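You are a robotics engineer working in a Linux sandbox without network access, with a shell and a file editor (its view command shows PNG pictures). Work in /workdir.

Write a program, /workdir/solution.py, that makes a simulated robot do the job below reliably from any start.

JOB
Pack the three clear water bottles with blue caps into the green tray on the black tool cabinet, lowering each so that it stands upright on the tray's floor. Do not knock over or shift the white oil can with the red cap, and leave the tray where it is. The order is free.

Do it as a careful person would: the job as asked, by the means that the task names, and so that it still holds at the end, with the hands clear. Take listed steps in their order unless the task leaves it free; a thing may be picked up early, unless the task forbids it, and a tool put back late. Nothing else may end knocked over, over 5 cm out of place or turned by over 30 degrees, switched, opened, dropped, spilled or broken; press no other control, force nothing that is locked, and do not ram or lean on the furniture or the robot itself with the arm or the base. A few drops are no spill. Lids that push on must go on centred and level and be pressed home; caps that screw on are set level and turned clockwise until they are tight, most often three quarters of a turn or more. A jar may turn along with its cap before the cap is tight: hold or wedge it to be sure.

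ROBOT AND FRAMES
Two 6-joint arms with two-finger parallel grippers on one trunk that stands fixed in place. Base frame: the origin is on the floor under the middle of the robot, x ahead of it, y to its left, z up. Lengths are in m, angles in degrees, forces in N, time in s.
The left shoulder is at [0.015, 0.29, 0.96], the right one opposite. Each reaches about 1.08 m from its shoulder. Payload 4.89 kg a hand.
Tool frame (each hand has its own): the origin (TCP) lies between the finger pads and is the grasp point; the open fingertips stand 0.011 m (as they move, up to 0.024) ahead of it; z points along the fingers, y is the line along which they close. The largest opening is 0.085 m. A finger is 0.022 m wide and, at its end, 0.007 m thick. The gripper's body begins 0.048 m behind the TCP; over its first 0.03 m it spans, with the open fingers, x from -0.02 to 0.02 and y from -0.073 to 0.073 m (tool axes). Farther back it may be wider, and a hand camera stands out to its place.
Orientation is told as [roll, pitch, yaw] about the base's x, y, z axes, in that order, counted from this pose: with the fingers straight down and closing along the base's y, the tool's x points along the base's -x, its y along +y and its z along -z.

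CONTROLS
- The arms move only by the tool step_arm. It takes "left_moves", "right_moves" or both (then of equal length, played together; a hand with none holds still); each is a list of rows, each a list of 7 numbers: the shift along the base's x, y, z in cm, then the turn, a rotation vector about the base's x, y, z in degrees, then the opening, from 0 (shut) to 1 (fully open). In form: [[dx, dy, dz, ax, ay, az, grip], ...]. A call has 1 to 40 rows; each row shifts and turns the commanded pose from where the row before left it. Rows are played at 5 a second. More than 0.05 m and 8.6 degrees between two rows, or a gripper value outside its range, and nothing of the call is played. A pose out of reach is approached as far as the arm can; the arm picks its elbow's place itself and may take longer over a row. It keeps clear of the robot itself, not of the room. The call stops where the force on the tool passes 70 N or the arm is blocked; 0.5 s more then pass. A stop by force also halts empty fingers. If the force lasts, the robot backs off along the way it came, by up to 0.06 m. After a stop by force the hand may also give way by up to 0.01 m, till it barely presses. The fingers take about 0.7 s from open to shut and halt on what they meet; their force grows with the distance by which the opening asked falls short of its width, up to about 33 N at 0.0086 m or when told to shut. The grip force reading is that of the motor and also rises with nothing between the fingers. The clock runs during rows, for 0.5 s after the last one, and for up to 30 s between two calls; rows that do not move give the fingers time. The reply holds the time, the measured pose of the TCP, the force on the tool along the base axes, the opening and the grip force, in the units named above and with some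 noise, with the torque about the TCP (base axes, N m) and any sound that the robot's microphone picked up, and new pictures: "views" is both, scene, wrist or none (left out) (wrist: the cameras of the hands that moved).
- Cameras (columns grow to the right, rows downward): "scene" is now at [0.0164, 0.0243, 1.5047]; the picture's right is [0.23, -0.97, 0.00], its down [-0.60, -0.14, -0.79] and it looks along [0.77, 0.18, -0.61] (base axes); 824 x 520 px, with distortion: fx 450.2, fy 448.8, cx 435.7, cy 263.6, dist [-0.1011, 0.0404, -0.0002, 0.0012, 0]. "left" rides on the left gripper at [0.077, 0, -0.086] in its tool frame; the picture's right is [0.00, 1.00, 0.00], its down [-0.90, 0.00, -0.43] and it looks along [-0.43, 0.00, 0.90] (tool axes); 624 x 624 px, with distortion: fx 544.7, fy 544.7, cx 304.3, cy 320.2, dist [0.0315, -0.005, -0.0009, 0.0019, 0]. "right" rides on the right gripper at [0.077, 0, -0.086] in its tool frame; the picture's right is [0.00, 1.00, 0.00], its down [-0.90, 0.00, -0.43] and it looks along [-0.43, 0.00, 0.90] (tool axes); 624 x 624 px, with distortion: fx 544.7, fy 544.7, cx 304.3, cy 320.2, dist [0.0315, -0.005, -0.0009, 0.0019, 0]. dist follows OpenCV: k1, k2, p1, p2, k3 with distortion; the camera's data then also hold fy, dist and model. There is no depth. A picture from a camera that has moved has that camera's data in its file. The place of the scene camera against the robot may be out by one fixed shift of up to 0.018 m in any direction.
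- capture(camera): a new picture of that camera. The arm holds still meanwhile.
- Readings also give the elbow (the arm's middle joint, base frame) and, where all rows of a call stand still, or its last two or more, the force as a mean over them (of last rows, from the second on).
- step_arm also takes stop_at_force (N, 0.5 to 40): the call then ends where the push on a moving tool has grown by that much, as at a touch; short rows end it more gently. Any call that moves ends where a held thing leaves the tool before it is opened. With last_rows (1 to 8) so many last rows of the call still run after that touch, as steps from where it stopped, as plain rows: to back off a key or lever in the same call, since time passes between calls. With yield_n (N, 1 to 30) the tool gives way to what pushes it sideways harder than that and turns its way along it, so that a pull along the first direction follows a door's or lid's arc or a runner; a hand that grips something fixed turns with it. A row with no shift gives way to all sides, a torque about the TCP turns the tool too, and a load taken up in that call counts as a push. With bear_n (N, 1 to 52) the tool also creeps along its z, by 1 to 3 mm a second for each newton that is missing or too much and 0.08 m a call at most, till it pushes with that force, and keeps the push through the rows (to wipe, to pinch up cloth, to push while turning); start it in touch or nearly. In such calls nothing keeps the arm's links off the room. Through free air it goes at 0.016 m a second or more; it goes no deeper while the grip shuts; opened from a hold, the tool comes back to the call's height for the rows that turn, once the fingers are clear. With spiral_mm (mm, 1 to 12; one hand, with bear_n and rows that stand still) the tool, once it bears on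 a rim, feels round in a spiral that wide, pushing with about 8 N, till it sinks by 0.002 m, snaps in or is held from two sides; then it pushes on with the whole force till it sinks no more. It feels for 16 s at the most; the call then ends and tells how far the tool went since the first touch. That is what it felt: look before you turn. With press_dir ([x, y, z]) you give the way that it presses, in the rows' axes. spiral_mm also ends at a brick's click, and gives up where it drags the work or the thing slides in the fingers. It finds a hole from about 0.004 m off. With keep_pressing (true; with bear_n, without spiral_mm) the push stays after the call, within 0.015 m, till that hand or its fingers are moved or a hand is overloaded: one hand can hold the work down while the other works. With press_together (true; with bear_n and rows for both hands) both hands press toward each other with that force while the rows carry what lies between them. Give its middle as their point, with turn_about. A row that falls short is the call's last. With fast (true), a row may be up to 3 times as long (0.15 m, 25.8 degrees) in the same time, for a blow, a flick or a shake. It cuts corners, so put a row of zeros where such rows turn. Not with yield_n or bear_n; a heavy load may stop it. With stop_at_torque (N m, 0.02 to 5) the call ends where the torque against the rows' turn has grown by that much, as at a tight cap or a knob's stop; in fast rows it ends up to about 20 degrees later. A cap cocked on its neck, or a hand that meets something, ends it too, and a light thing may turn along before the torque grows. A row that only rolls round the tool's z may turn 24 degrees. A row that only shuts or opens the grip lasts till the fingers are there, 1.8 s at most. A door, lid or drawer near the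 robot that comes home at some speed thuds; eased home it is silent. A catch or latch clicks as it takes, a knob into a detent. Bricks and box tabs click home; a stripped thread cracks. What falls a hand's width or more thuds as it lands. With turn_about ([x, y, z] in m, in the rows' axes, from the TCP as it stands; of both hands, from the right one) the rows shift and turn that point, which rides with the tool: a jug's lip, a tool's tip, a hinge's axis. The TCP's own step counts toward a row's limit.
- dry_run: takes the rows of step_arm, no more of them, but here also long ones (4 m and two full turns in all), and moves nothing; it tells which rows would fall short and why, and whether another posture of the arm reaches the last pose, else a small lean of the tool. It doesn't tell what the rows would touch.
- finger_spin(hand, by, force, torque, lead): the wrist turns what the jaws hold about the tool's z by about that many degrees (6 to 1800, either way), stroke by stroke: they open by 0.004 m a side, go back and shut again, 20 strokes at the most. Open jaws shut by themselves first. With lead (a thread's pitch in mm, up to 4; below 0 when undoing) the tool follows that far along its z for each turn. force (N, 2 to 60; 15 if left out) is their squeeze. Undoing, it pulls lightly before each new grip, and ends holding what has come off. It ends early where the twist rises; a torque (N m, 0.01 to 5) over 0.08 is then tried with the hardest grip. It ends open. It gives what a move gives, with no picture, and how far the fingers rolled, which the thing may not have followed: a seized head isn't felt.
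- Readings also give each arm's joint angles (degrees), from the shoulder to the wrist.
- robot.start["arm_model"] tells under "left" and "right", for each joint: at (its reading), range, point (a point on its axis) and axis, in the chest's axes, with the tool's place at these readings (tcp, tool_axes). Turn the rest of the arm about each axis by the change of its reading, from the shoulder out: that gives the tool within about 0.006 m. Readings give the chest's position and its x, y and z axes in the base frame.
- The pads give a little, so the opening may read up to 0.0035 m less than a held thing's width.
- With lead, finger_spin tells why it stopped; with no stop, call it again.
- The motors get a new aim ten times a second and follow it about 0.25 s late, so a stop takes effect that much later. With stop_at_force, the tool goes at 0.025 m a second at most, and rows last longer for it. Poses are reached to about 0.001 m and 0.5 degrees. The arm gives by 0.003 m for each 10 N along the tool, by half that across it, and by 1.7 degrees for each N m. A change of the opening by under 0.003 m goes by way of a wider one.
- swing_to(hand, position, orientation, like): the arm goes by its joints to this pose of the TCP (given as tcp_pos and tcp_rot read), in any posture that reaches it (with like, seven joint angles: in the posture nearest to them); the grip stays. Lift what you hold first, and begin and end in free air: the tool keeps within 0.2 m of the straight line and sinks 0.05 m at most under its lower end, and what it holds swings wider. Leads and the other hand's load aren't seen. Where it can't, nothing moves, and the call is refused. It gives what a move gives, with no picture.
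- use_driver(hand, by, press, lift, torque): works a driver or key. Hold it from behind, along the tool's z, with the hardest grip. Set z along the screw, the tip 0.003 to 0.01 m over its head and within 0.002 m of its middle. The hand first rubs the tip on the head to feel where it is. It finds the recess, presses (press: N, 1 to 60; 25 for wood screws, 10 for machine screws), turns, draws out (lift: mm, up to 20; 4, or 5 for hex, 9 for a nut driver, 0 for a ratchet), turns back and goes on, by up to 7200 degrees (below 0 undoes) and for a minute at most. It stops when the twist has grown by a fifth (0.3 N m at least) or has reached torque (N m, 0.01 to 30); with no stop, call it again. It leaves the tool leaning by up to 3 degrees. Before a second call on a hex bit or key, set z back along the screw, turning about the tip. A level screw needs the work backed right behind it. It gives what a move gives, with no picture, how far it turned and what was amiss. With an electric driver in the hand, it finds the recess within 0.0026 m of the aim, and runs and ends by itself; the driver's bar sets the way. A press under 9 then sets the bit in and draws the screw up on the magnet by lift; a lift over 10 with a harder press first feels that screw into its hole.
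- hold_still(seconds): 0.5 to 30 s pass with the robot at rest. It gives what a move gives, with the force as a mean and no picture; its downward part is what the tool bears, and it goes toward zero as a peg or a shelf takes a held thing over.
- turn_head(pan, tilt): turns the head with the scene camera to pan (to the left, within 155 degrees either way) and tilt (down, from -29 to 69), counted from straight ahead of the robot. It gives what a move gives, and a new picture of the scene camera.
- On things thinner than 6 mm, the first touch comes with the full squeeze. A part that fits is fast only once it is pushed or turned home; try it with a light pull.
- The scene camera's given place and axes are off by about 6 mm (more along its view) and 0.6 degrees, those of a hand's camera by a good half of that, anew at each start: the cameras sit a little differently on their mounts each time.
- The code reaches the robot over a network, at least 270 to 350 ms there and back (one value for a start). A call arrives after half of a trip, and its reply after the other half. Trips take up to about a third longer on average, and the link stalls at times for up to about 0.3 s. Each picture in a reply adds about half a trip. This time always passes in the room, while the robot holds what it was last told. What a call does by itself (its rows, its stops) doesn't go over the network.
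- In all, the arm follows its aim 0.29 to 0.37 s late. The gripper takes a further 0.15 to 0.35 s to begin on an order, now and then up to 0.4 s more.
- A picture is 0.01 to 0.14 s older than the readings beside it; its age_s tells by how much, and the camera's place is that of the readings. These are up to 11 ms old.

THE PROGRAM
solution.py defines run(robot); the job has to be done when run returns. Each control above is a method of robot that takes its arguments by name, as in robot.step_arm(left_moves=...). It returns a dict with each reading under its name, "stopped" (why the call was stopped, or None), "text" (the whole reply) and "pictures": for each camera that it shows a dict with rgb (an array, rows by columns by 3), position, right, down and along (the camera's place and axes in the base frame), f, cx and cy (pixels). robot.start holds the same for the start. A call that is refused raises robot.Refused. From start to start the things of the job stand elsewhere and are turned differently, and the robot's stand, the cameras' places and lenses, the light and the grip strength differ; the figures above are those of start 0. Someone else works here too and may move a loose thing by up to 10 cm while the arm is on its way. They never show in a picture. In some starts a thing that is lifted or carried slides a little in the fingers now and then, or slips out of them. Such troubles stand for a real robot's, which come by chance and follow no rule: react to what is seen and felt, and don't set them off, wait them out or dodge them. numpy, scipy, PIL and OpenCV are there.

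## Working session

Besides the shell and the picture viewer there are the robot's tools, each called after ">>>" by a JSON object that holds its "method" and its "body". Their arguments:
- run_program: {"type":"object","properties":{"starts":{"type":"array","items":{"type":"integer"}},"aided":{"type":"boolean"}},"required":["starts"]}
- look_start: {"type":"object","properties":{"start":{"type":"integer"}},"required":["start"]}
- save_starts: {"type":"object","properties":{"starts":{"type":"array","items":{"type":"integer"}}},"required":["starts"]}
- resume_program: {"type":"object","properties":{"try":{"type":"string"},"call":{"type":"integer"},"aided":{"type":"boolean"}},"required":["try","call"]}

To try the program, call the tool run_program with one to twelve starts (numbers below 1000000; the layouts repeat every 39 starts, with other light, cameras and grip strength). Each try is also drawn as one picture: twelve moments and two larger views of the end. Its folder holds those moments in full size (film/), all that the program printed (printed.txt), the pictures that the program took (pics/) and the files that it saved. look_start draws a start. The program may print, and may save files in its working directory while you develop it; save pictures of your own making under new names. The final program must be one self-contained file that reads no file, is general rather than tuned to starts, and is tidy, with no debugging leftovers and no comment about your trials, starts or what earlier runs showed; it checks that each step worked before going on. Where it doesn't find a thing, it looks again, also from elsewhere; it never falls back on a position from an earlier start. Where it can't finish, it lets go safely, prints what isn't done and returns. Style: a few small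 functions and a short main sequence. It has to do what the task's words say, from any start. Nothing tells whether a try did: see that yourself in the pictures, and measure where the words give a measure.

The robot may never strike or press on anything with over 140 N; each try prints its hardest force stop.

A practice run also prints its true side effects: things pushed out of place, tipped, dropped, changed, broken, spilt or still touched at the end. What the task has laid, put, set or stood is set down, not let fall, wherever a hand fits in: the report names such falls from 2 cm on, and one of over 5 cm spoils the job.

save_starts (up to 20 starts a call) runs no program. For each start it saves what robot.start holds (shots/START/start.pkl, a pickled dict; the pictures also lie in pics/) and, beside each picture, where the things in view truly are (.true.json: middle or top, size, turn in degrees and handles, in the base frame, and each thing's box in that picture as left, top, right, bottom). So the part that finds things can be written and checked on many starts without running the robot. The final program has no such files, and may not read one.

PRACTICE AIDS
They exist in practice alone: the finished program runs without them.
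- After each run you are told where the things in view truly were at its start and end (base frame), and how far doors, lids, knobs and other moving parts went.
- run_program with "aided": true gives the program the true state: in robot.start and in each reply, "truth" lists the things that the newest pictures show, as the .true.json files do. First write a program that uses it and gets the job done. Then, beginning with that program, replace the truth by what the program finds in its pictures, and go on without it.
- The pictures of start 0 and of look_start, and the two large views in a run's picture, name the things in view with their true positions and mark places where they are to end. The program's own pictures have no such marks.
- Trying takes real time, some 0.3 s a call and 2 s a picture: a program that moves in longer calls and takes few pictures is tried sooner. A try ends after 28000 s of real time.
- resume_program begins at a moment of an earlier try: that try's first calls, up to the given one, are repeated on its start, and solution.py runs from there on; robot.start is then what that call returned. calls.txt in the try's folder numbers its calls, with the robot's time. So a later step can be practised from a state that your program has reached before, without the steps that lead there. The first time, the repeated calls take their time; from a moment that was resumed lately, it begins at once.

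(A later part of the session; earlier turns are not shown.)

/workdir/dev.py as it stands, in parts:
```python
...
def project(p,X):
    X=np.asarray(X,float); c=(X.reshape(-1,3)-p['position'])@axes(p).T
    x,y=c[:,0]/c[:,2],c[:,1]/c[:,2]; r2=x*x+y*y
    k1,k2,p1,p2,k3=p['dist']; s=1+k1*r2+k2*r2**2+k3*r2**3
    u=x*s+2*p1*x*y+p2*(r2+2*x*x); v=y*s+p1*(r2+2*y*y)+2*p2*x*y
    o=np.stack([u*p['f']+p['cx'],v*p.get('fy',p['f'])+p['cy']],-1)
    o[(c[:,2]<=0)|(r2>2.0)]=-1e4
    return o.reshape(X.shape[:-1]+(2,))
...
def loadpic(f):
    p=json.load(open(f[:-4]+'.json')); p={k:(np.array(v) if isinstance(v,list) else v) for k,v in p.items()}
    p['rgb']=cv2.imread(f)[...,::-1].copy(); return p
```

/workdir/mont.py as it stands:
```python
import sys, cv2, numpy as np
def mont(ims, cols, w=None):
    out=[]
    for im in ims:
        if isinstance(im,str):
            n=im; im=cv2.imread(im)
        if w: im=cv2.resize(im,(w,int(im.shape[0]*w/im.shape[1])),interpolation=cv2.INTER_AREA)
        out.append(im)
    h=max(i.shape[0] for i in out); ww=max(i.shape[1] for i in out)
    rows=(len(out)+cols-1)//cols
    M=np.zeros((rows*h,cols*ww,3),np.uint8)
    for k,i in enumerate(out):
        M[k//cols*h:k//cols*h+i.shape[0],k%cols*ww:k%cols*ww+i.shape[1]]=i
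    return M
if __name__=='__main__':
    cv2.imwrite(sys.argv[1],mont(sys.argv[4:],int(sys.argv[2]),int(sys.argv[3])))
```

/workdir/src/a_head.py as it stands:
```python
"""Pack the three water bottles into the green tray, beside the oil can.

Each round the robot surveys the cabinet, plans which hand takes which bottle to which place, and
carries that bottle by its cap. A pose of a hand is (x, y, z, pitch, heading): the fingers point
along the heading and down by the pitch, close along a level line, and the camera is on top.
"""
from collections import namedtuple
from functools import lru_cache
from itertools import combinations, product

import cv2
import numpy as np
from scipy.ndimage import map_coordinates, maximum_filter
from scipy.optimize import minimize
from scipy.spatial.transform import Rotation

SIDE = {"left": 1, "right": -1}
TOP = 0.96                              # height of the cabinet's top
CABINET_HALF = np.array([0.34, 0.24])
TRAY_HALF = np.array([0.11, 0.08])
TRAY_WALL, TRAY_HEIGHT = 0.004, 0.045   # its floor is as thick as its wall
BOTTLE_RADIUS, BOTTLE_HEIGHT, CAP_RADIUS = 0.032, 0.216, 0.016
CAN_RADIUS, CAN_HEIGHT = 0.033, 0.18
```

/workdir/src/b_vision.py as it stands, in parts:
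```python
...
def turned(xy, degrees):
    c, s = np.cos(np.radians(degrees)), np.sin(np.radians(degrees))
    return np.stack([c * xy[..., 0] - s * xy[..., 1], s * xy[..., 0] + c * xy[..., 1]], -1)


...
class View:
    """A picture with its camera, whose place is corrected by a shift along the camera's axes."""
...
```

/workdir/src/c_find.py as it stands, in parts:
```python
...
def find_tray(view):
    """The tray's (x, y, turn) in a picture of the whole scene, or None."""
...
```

View /workdir/v/a.png

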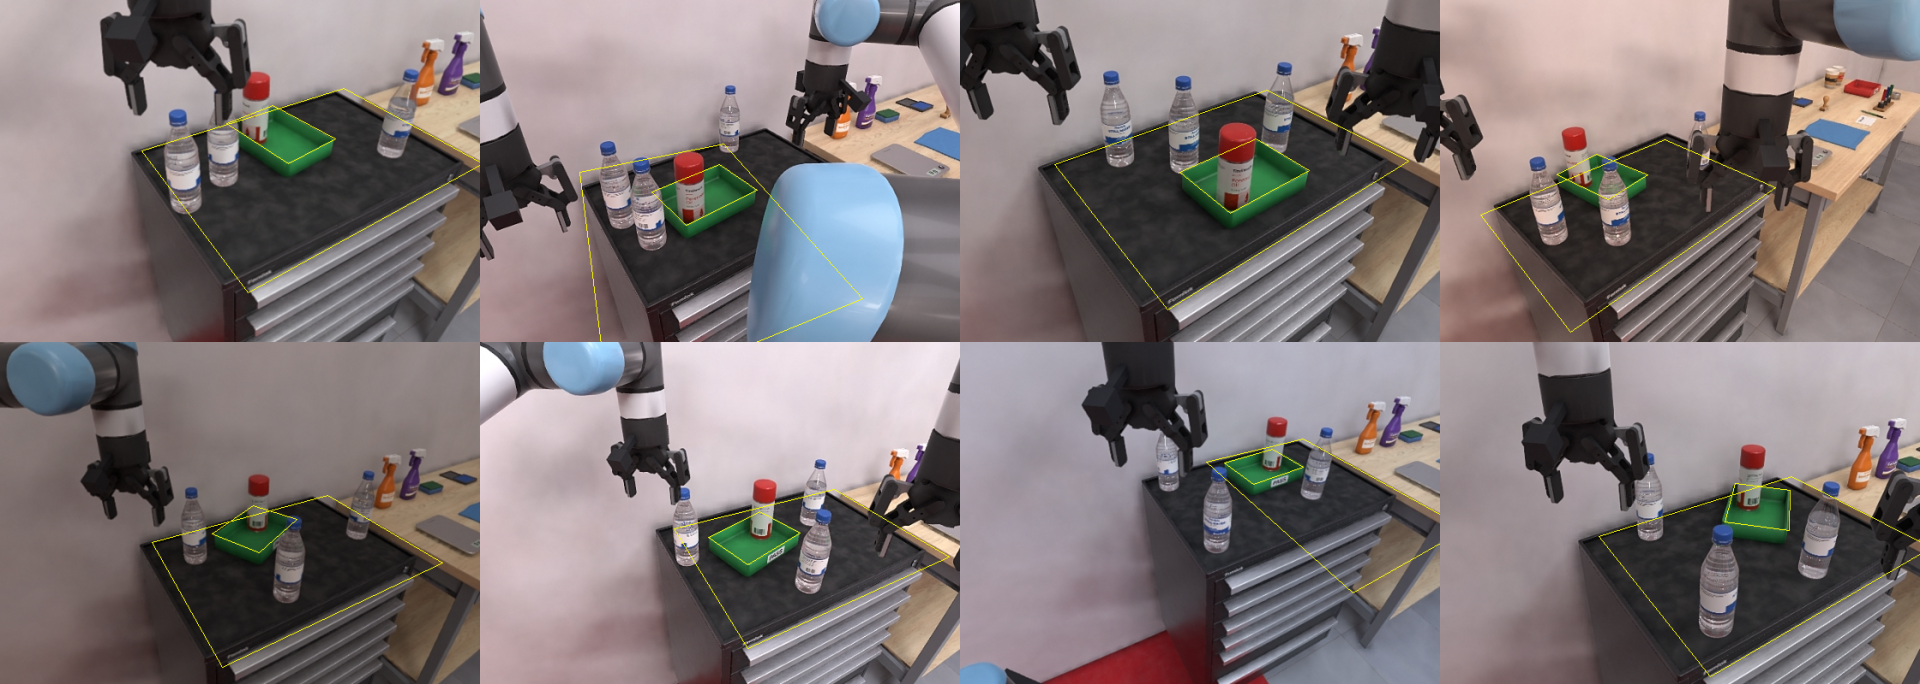

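```bash
cd /workdir; cat > src/e_arm.py <<'E'


# ---------------------------------------------------------------- the arm and its clearance

Scene = namedtuple("Scene", "cabinet tray can bottles")
UPPER_ARM, FOREARM, WRIST_LINK, HAND_LENGTH = 0.425, 0.392, 0.1, 0.242
TOOL_ASIDE, FOREARM_ASIDE, UPPER_ARM_ASIDE = 0.134, 0.007, 0.138
GRASP_HEIGHT = 0.201                    # of the tool point above a bottle's foot
NARROW = 0.62                           # an opening that just clears the cap


def tool_pose(reading, hand):
    """The measured tool point and the tool's axes (as columns)."""
    turn = Rotation.from_euler("xyz", reading[hand + "_tcp_rot"], degrees=True).as_matrix()
    return np.array(reading[hand + "_tcp_pos"], float), turn @ np.diag([-1.0, 1.0, -1.0])


def tool_axes(poses):
    pitch, heading = np.radians(poses[..., 3]), np.radians(poses[..., 4])
    x = np.stack([np.sin(pitch) * np.cos(heading), np.sin(pitch) * np.sin(heading), np.cos(pitch)], -1)
    z = np.stack([np.cos(pitch) * np.cos(heading), np.cos(pitch) * np.sin(heading), -np.sin(pitch)], -1)
    return np.stack([x, np.cross(z, x), z], -1)


def shoulder(hand):
    return np.array([0.06, 0.42 * SIDE[hand], 0.96])


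def hand_spheres(opening):
    """Spheres (x, y, z, radius) round the gripper and its camera, in the tool's axes."""
    pad = 0.0425 * opening
    half = np.array([[0, pad + 0.007, 0.006, 0.012], [0, pad + 0.008, -0.012, 0.013],
                     [0, pad + 0.015, -0.034, 0.017], [0, 0.03 + pad / 2, -0.06, 0.023],
                     [0, 0.035, -0.085, 0.024], [-0.046, 0.008, -0.097, 0.02], [-0.046, 0.008, -0.114, 0.02]])
    middle = [[0, 0, -0.072, 0.027], [0, 0, -0.115, 0.042], [0, 0, -0.155, 0.044], [0, 0, -0.2, 0.046],
              [0, 0, -0.25, 0.055], [0.077, 0, -0.09, 0.035]]
    return np.vstack([half, half * (1, -1, 1, 1), middle])


def arm_shape(hand, poses, opening):
    """Sphere centres and radii of the whole arm, and the room left to its reach and joint limits."""
    side, axes = SIDE[hand], tool_axes(poses)
    wrist = poses[:, :3] - HAND_LENGTH * axes[..., 2] - shoulder(hand)
    span = np.hypot(wrist[:, 0], wrist[:, 1])
    swing = np.arctan2(wrist[:, 1], wrist[:, 0]) + side * np.arcsin(np.minimum(TOOL_ASIDE / span, 1))
    ahead = np.c_[np.cos(swing), np.sin(swing), 0 * swing]
    inward = side * np.c_[np.sin(swing), -np.cos(swing), 0 * swing]
    link = side * np.cross(inward, axes[..., 2])
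    link /= np.linalg.norm(link, axis=1, keepdims=True)
    knuckle = wrist - WRIST_LINK * link
    out, up = (knuckle * ahead).sum(1), knuckle[:, 2]
    reach = np.hypot(out, up)
    lean = np.arctan2(out, up) - np.arccos(np.clip(
        (reach ** 2 + UPPER_ARM ** 2 - FOREARM ** 2) / (2 * reach * UPPER_ARM), -1, 1))
    elbow = UPPER_ARM * (np.sin(lean)[:, None] * ahead + np.cos(lean)[:, None] * (0, 0, 1))
    near, far = elbow + FOREARM_ASIDE * inward, knuckle - (TOOL_ASIDE - FOREARM_ASIDE) * inward
    arm = [(knuckle + 0.03 * link, 0.05), (knuckle - 0.02 * link, 0.052), ((knuckle + far) / 2, 0.05),
           (far - 0.02 * inward, 0.055), (elbow + UPPER_ARM_ASIDE * inward, 0.08)]
    arm += [(near + (far - near) * k / 8, 0.066 - 0.002 * k) for k in range(8)]
    spheres = hand_spheres(opening)
    centres = np.concatenate([poses[:, None, :3] + spheres[:, :3] @ axes.transpose(0, 2, 1),
                              np.stack([centre for centre, _ in arm], 1) + shoulder(hand)], 1)
    roll = np.degrees(-side * np.arctan2((axes[..., 1] * link).sum(1), -(axes[..., 0] * link).sum(1)))
    room = np.min([2 * (UPPER_ARM + FOREARM - 0.002 - reach), reach - 0.2, span - TOOL_ASIDE - 0.02,
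                   0.004 * (175 - (roll + 90) % 360 + 90),
                   0.3 * (0.92 - np.abs((axes[..., 2] * inward).sum(1)))], axis=0)
    return centres, np.r_[spheres[:, 3], [radius for _, radius in arm]], room


def outside(sideways, upward):
    """Signed distance to a solid, from the signed distances to two of its bounds."""
    return np.hypot(np.maximum(sideways, 0), np.maximum(upward, 0)) + np.minimum(np.maximum(sideways, upward), 0)


def off_box(xy, place, half):
    local = np.abs(turned(xy - place[:2], -place[2])) - half
    return outside(local[..., 0], local[..., 1])


def off_things(points, scene, girth=0.0):
    """Distance from points (or from level discs of that girth) to the tray, the can and the bottles."""
    xy, z = points[..., :2], points[..., 2] - TOP
    gaps = [outside(off_box(xy, scene.tray, TRAY_HALF) - girth, z - TRAY_HEIGHT),
            outside(np.linalg.norm(xy - scene.can, axis=-1) - girth - CAN_RADIUS, z - CAN_HEIGHT)]
    for bottle in scene.bottles:
        apart = np.linalg.norm(xy - bottle, axis=-1) - girth
        gaps += [outside(apart - BOTTLE_RADIUS, z - 0.16), outside(apart - CAP_RADIUS, z - BOTTLE_HEIGHT - TRAY_WALL)]
    return np.min(gaps, axis=0)


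def clearance(hand, poses, scene, opening=1.0, hanging=None):
    """The least room at each pose; hanging is how far a carried bottle's foot is below the tool point."""
    centres, radii, room = arm_shape(hand, poses, opening)
    wall = CABINET_HALF[1] - turned(centres[..., :2] - scene.cabinet[:2], -scene.cabinet[2])[..., 1]
    trunk = np.linalg.norm(centres[..., :2], axis=-1) - 0.12
    other_arm = np.linalg.norm(centres - PARK[hand][:3] * (1, -1, 1), axis=-1) - 0.12
    gaps = np.min([off_things(centres, scene), centres[..., 2] - TOP - 0.012, wall, trunk, other_arm], axis=0)
    room = np.minimum(room, (gaps - radii).min(axis=1))
    if hanging is None:
        return room
    feet = poses[:, :3] - (0, 0, hanging)
    over_top = -off_box(feet[:, :2], scene.cabinet, CABINET_HALF)
    return np.min([room, off_things(feet, scene, BOTTLE_RADIUS), over_top], axis=0)


# ---------------------------------------------------------------- paths

PARK = {hand: np.array([0.40, 0.45 * side, 1.48, 35, -20 * side]) for hand, side in SIDE.items()}
WEIGHTS = np.array([1, 1, 1, 0.004, 0.004])     # metres of travel that a unit of each coordinate counts as
LEAST_ROOM = 0.004


def crowding(room):
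    """A cost that grows as the room shrinks, and steeply once there is too little."""
    return (0.02 / np.clip(room, LEAST_ROOM, 0.06)) ** 2 + 3000 * np.maximum(LEAST_ROOM - room, 0)


def along(corners, step):
    """Poses on the straight lines through the corners, at most a step apart."""
    legs = [np.linspace(a, b, 2 + int(np.linalg.norm((b - a) * WEIGHTS) / step))[1:]
            for a, b in zip(corners, corners[1:])]
    return np.vstack([corners[0], *legs])


def route(start, goal, room_at, spread, lowest=0.0, lift_cost=0.0):
    """A short, roomy path between two poses, bred from random ones with three corners; or None."""
    random = np.random.default_rng(0)
    line = np.linspace(start, goal, 5)
    least = min(LEAST_ROOM, room_at(line[[0, -1]]).min() - 0.001)

    def cost(paths):
        poses = np.linspace(paths[:, :-1], paths[:, 1:], 10, axis=2)
        each = 1 + crowding(room_at(poses.reshape(-1, 5))).reshape(poses.shape[:3])
        each += lift_cost * (poses[..., 2] - lowest)
        return (each.mean(2) * (0.01 + np.linalg.norm(np.diff(paths, axis=1) * WEIGHTS, axis=2))).sum(1)

    for boldness in (0.5, 1, 2):
        paths = line[None]
        for generation in range(16):
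            young = paths[random.integers(len(paths), size=60 if generation else 200)]
            shifts = random.normal(size=(len(young), 3, 5)) + random.normal(size=(len(young), 1, 5))
            young[:, 1:-1] += shifts * spread * boldness * 0.85 ** generation * random.random((len(young), 1, 1))
            young[:, 1:-1, 2] = np.maximum(young[:, 1:-1, 2], lowest)
            paths = np.vstack([paths, young])
            paths = paths[np.argsort(cost(paths))[:10]]
        path = along(paths[0], 0.004)
        if room_at(path).min() >= least:
            return path
    return None
E
cat > src/g_hand.py <<'E'


# ---------------------------------------------------------------- moving the hands

class Trouble(Exception):
    """A step did not go as planned."""


class Hand:
    """One arm with its gripper and camera; it keeps track of the pose that was last commanded."""

    def __init__(self, robot, name):
        self.robot, self.name, self.reading, self.opening = robot, name, robot.start, 1.0
        self.pose = np.array([0, 0, 0, 90, -180.0 * SIDE[name]])
        self.resync()

    def resync(self):
        """Take the measured pose as the commanded one, as is needed after a stop."""
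        self.position, self.axes = tool_pose(self.reading, self.name)
        heading = np.degrees(np.arctan2(self.axes[0, 1], -self.axes[1, 1]))
        pitch = np.degrees(np.arctan2(-self.axes[2, 2], self.axes[2, 0]))
        self.pose = np.r_[self.position, pitch, self.pose[4] + (heading - self.pose[4] + 180) % 360 - 180]

    def play(self, poses, **options):
        """Go through the poses, one to a row; returns why the motion stopped early, if it did."""
        for first in range(0, len(poses), 40):
            rows = []
            for self.pose in np.array(poses[first:first + 40]):
                axes = tool_axes(self.pose)
                turn = Rotation.from_matrix(axes @ self.axes.T).as_rotvec(degrees=True)
                rows.append([*(100 * (self.pose[:3] - self.position)).tolist(), *turn.tolist(), self.opening])
                self.position, self.axes = self.pose[:3], axes
            self.reading = self.robot.step_arm(**{self.name + "_moves": rows}, **options)
            if self.reading["stopped"]:
                self.resync()
                return self.reading["stopped"]
        return None

    def follow(self, path, top_step=0.045, room=np.inf):
        """Follow a dense path: gently at both ends, and slowly where there is little room."""
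        length = np.r_[0, np.cumsum(np.linalg.norm(np.diff(path, axis=0) * WEIGHTS * (1, 1, 1, 1.5, 1.5), axis=1))]
        limit = np.clip(0.7 * room * np.ones(len(path)), 0.006, top_step)
        limit[[0, -1]] = 0.005
        step = np.sqrt(limit ** 2 + 0.25 * top_step * np.abs(length - length[:, None])).min(axis=1)
        rows = np.r_[0, np.cumsum(np.diff(length) / step[1:])]
        times = np.r_[np.linspace(0, rows[-1], int(rows[-1]) + 2)[1:], rows[-1], rows[-1]]
        stopped = self.play(np.array([np.interp(times, rows, column) for column in path.T]).T)
        if stopped:
            raise Trouble(f"the {self.name} hand {stopped}")

    def straight(self, *poses, top_step=0.02):
        self.follow(along([self.pose, *poses], 0.004), top_step)

    def travel(self, goal, scene):
        """Take the empty hand to the goal by a free path."""
        def room_at(poses):
            return clearance(self.name, poses, scene, self.opening)

        path = route(self.pose, goal, room_at, np.array([0.06, 0.06, 0.06, 8, 12]))
        if path is None:
            raise Trouble(f"no free path for the {self.name} hand")
        self.follow(path, room=room_at(path))

    def picture(self):
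        return self.robot.capture(camera=self.name)["pictures"][self.name]
E
cat > t_a.py <<'E'
from dev import *
exec(''.join(open('src/'+f).read() for f in('a_head.py','b_vision.py','c_find.py','e_arm.py')))
p=loadpic('runs/003_start0/pics/016_scene.png'); p['position']=p['position']+[-.012,.015,0]
im=cv2.resize(p['rgb'][...,::-1],None,fx=2,fy=2)
for h,P,o in(('left',[.563,.2787,1.2295,30,-24.4],.36),('right',[.4714,.05,1.1568,3.5,67.2],1)):
    c,r,room=arm_shape(h,np.array([P]),o); print(room)
    for x,rr in zip(c[0],r):
        u=project(p,x); 
        if u[0]>-1e3: cv2.circle(im,(int(2*u[0]),int(2*u[1])),int(2*rr*450/((x-p['position'])@p['along'])),(0,255,0),1)
cv2.imwrite('v/a.png',im[100:900])
for h in SIDE: print(arm_shape(h,PARK[h][None],1)[2], arm_shape(h,PARK[h][None],1)[0][0,20:25].round(2))
E
python3 t_a.py
```

```text
[0.06951542]
[-0.00407485]
[0.02819442] [[0.2  0.45 1.64]
 [0.19 0.4  1.65]
 [0.13 0.43 1.64]
 [0.05 0.45 1.64]
 [0.16 0.19 1.33]]
[0.02819442] [[ 0.2  -0.45  1.64]
 [ 0.19 -0.4   1.65]
 [ 0.13 -0.43  1.64]
 [ 0.05 -0.45  1.64]
 [ 0.16 -0.19  1.33]]
```

View /workdir/v/a.png

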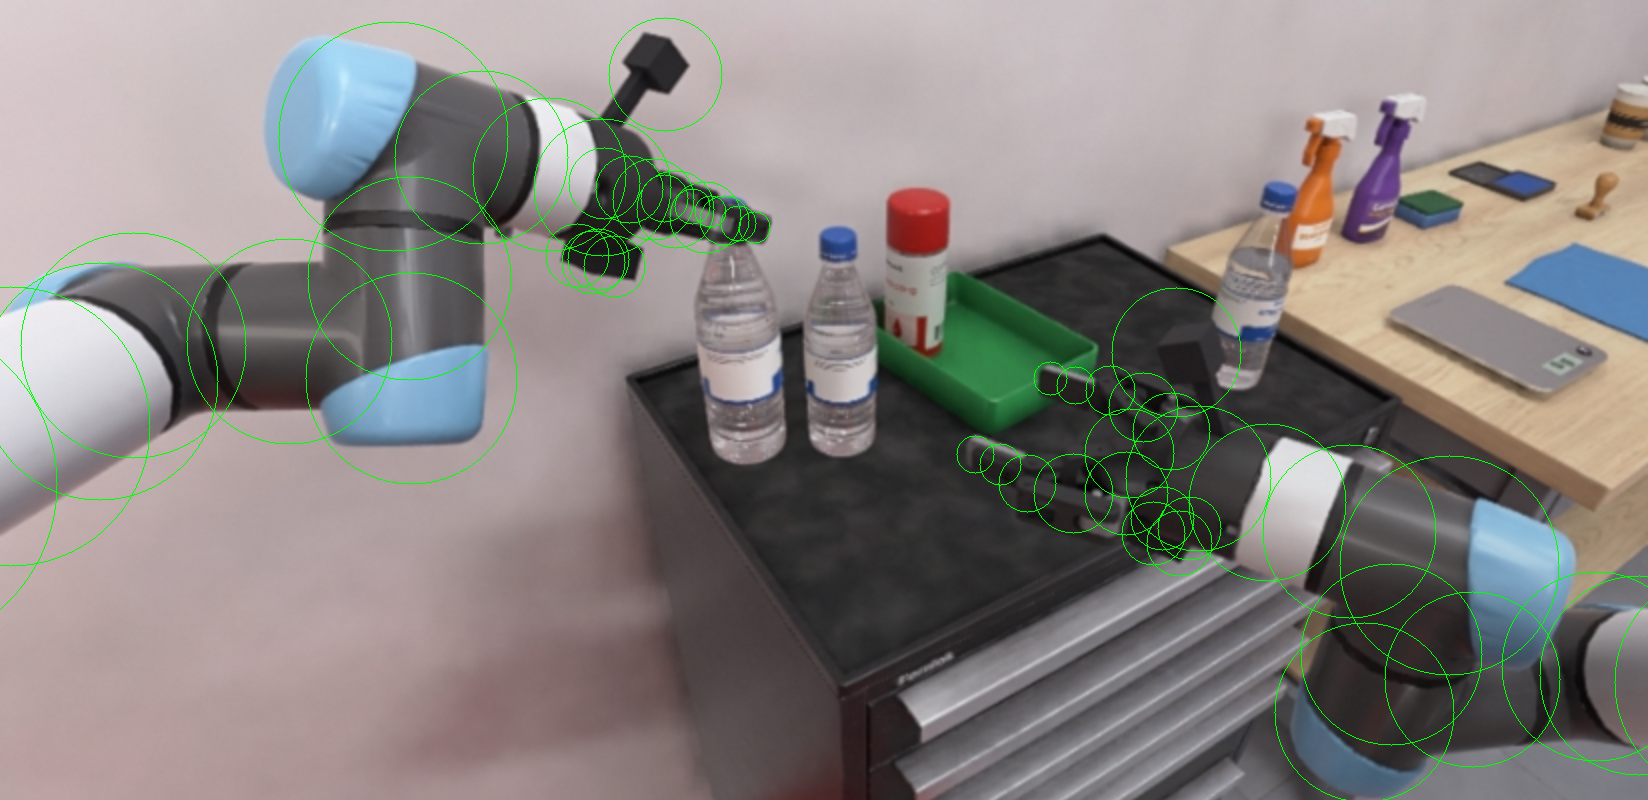

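```bash
cd /workdir; python3 - <<'E'
s=open('src/e_arm.py').read()
s=s.replace("[0, 0, -0.25, 0.055], [0.077","[0, 0, -0.24, 0.05], [0, 0, -0.275, 0.052], [0.077")
s=s.replace("np.array([0.40, 0.45 * side, 1.48, 35, -20 * side])","np.array([0.44, 0.40 * side, 1.47, 50, -8 * side])")
open('src/e_arm.py','w').write(s)
E
cat > exp2.py <<'E'

import pickle
def viewpoints(name, target, scene, height, away, pitch):
    headings = SIDE[name] * np.arange(-130, 40, 5.0)
    xy = target - turned(np.array([away, 0]), headings)
    poses = np.c_[xy, np.full(len(xy), height), np.full(len(xy), pitch), headings]
    return poses[clearance(name, poses, scene) > 0.03]

def run(robot):
    log=[]
    def keep(tag,cam):
        r=robot.capture(camera=cam); r=dict(r); r['pictures']={cam:{k:v for k,v in r['pictures'][cam].items()}}; log.append((tag,cam,r)); return r
    hands={n:Hand(robot,n) for n in SIDE}
    for n,h in hands.items():
        h.straight(h.pose+(0,0,.08,0,0),PARK[n],top_step=.045); print(h.reading[n+'_tcp_pos'],h.reading[n+'_joint angles'])
    r=keep('park','scene')
    T=r['truth']['things'] if isinstance(r['truth'],dict) else r['truth']
    tr=[t for t in T if 'tray' in t['name']]
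    tray=np.r_[tr[0].get('centre',tr[0].get('top'))[:2],tr[0]['yaw']] if tr else find_tray(View(r['pictures']['scene']))[0]
    B=[np.array(t['centre'][:2]) for t in T if t['name']=='water bottle']
    cab=np.array([.76,.09,-45]) if tray[1]>-.2 else np.array([.62,-.5,-90])
    scene=Scene(cab,tray,tray[:2]+turned(np.array([-.06,-.03]),tray[2]),B)
    for n,h in hands.items():
        keep('park',n)
        far=viewpoints(n,tray[:2],scene,1.36,.36,32); near=viewpoints(n,tray[:2],scene,1.27,.2,40)
        print(n,far[:,4],near[:,4])
        if len(far): h.travel(far[0],scene); keep('far',n); print(h.pose,h.reading[n+'_tcp_pos'],h.reading[n+'_tcp_rot'])
        if len(near): h.travel(near[-1],scene); keep('near',n); print(h.pose,h.reading[n+'_tcp_pos'],h.reading[n+'_tcp_rot'])
        h.travel(PARK[n],scene)
    pickle.dump(log,open('log.pkl','wb'))
E
cat src/a_head.py src/b_vision.py src/c_find.py src/e_arm.py src/g_hand.py exp2.py > solution.py
```

```text
(no output)
```

>>> {"method": "run_program", "body": {"starts": [1,6], "aided": true}}

```text
start 1: the program ran to its end; ended at 62 s after 15 calls; force stops 0; side effects: none; picture: runs/004_start1/film.png
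truly, at the start (base frame, m): water bottle middle [0.788, -0.643, 1.066], turned 101.0 degrees; water bottle middle [0.532, -0.248, 1.066], turned 104.0 degrees; water bottle middle [0.636, -0.215, 1.066], turned 0.0 degrees; penetrating oil can middle [0.544, -0.358, 1.045], turned -86.0 degrees; lid middle [0.532, -0.248, 1.17], turned 104.0 degrees; lid middle [0.544, -0.358, 1.117], turned -86.0 degrees; lid middle [0.636, -0.215, 1.17], turned 0.0 degrees; parts tray middle [0.578, -0.416, 0.982], turned -86.0 degrees; top tool cabinet drawer middle [0.501, -0.5, 0.872], slid to 0.0 (shut 0.0, open 0.375); lid middle [0.788, -0.643, 1.17], turned 101.0 degrees; second tool cabinet drawer middle [0.501, -0.5, 0.779], slid to 0.0 (shut 0.0, open 0.375)
truly, at the end (base frame, m): water bottle middle [0.788, -0.643, 1.066], turned 101.0 degrees; pass tray top [0.578, -0.416, 0.964], turned -86.0 degrees; water bottle middle [0.532, -0.248, 1.066], turned 104.0 degrees; water bottle middle [0.636, -0.215, 1.066], turned 0.0 degrees; penetrating oil can middle [0.544, -0.358, 1.045], turned -86.0 degrees; lid middle [0.532, -0.248, 1.17], turned 104.0 degrees; lid middle [0.544, -0.358, 1.117], turned -86.0 degrees; lid middle [0.636, -0.215, 1.17], turned 0.0 degrees
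truly, parts that move: top tool cabinet drawer slides from 0 (shut) to 375 (open) mm: 0 at the start, 0 to 0 on the way, 0 at the end; second tool cabinet drawer slides from 0 (shut) to 375 (open) mm: 0 at the start, 0 to 0 on the way, 0 at the end
[0.4408, 0.4013, 1.47] [-36.9, -26.9, 0.0, 74.3, 78.2, 63.1, 142.5]
[0.4381, -0.3996, 1.4705] [-37.1, -27.1, 0.0, 74.2, 77.7, 62.9, 142.5]
left [-85. -80. -75. -70. -65. -60.] [-100.  -95.  -90.  -85.  -80.  -75.  -70.  -65.]
[ 5.60311433e-01 -5.06199087e-02  1.36000000e+00  3.20000000e+01
 -8.50000000e+01] [0.5605, -0.0487, 1.3596] [-0.2, 58.0, 95.0]
[  0.50716385  -0.22798844   1.27        40.         -65.        ] [0.5072, -0.226, 1.2703] [0.0, 49.8, 114.9]
right [65. 60. 55. 50. 45. 40. 35. 30. 25.] [95. 90. 85. 80. 75. 70. 65. 60. 55. 50. 45. 40.]
[ 0.43954493 -0.7355208   1.36       32.         65.        ] [0.4378, -0.7347, 1.3603] [0.2, 58.0, -115.1]
[ 0.43847861 -0.53780752  1.27       40.         40.        ] [0.4375, -0.5368, 1.2681] [0.2, 49.8, -139.8]

start 6: the program ran to its end; ended at 58 s after 15 calls; force stops 0; side effects: none; picture: runs/004_start6/film.png
truly, at the start (base frame, m): water bottle middle [0.863, -0.068, 1.066], turned 170.0 degrees; pass tray top [0.93, 0.093, 0.964], turned 137.0 degrees; water bottle middle [0.556, 0.156, 1.066], turned -90.0 degrees; water bottle middle [0.776, 0.374, 1.066], turned 105.0 degrees; penetrating oil can middle [0.994, 0.074, 1.045], turned 137.0 degrees; lid middle [0.556, 0.156, 1.17], turned -90.0 degrees
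truly, at the end (base frame, m): water bottle middle [0.863, -0.068, 1.066], turned 170.0 degrees; pass tray top [0.93, 0.093, 0.964], turned 137.0 degrees; water bottle middle [0.556, 0.156, 1.066], turned -90.0 degrees; water bottle middle [0.776, 0.374, 1.066], turned 105.0 degrees; penetrating oil can middle [0.994, 0.074, 1.045], turned 137.0 degrees; lid middle [0.556, 0.156, 1.17], turned -90.0 degrees; lid middle [0.776, 0.374, 1.17], turned 105.0 degrees
truly, parts that move: top tool cabinet drawer slides from 0 (shut) to 375 (open) mm: 0 at the start, 0 to 0 on the way, 0 at the end
[0.4412, 0.4001, 1.4701] [-36.6, -26.9, 0.0, 74.4, 78.6, 63.1, 142.9]
[0.439, -0.4003, 1.4698] [-36.7, -27.0, 0.0, 74.3, 78.1, 63.3, 143.0]
left [-45. -40. -35. -30. -25.] [-45. -40. -35. -30. -25.]
[  0.67544156   0.34755844   1.36        32.         -45.        ] [0.6755, 0.3475, 1.3598] [0.0, 58.1, 135.3]
[  0.74873844   0.17752365   1.27        40.         -25.        ] [0.7493, 0.1777, 1.2708] [0.1, 50.3, 155.2]
right [60. 55. 50. 45. 40. 35.] [70. 65. 60. 55. 50. 45. 40. 35.]
[ 0.75       -0.21876915  1.36       32.         60.        ] [0.7506, -0.2198, 1.3603] [-0.1, 58.1, -120.1]
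[ 7.66169591e-01 -2.17152873e-02  1.27000000e+00  4.00000000e+01
  3.50000000e+01] [0.7654, -0.0226, 1.2691] [-0.3, 50.1, -145.3]
```

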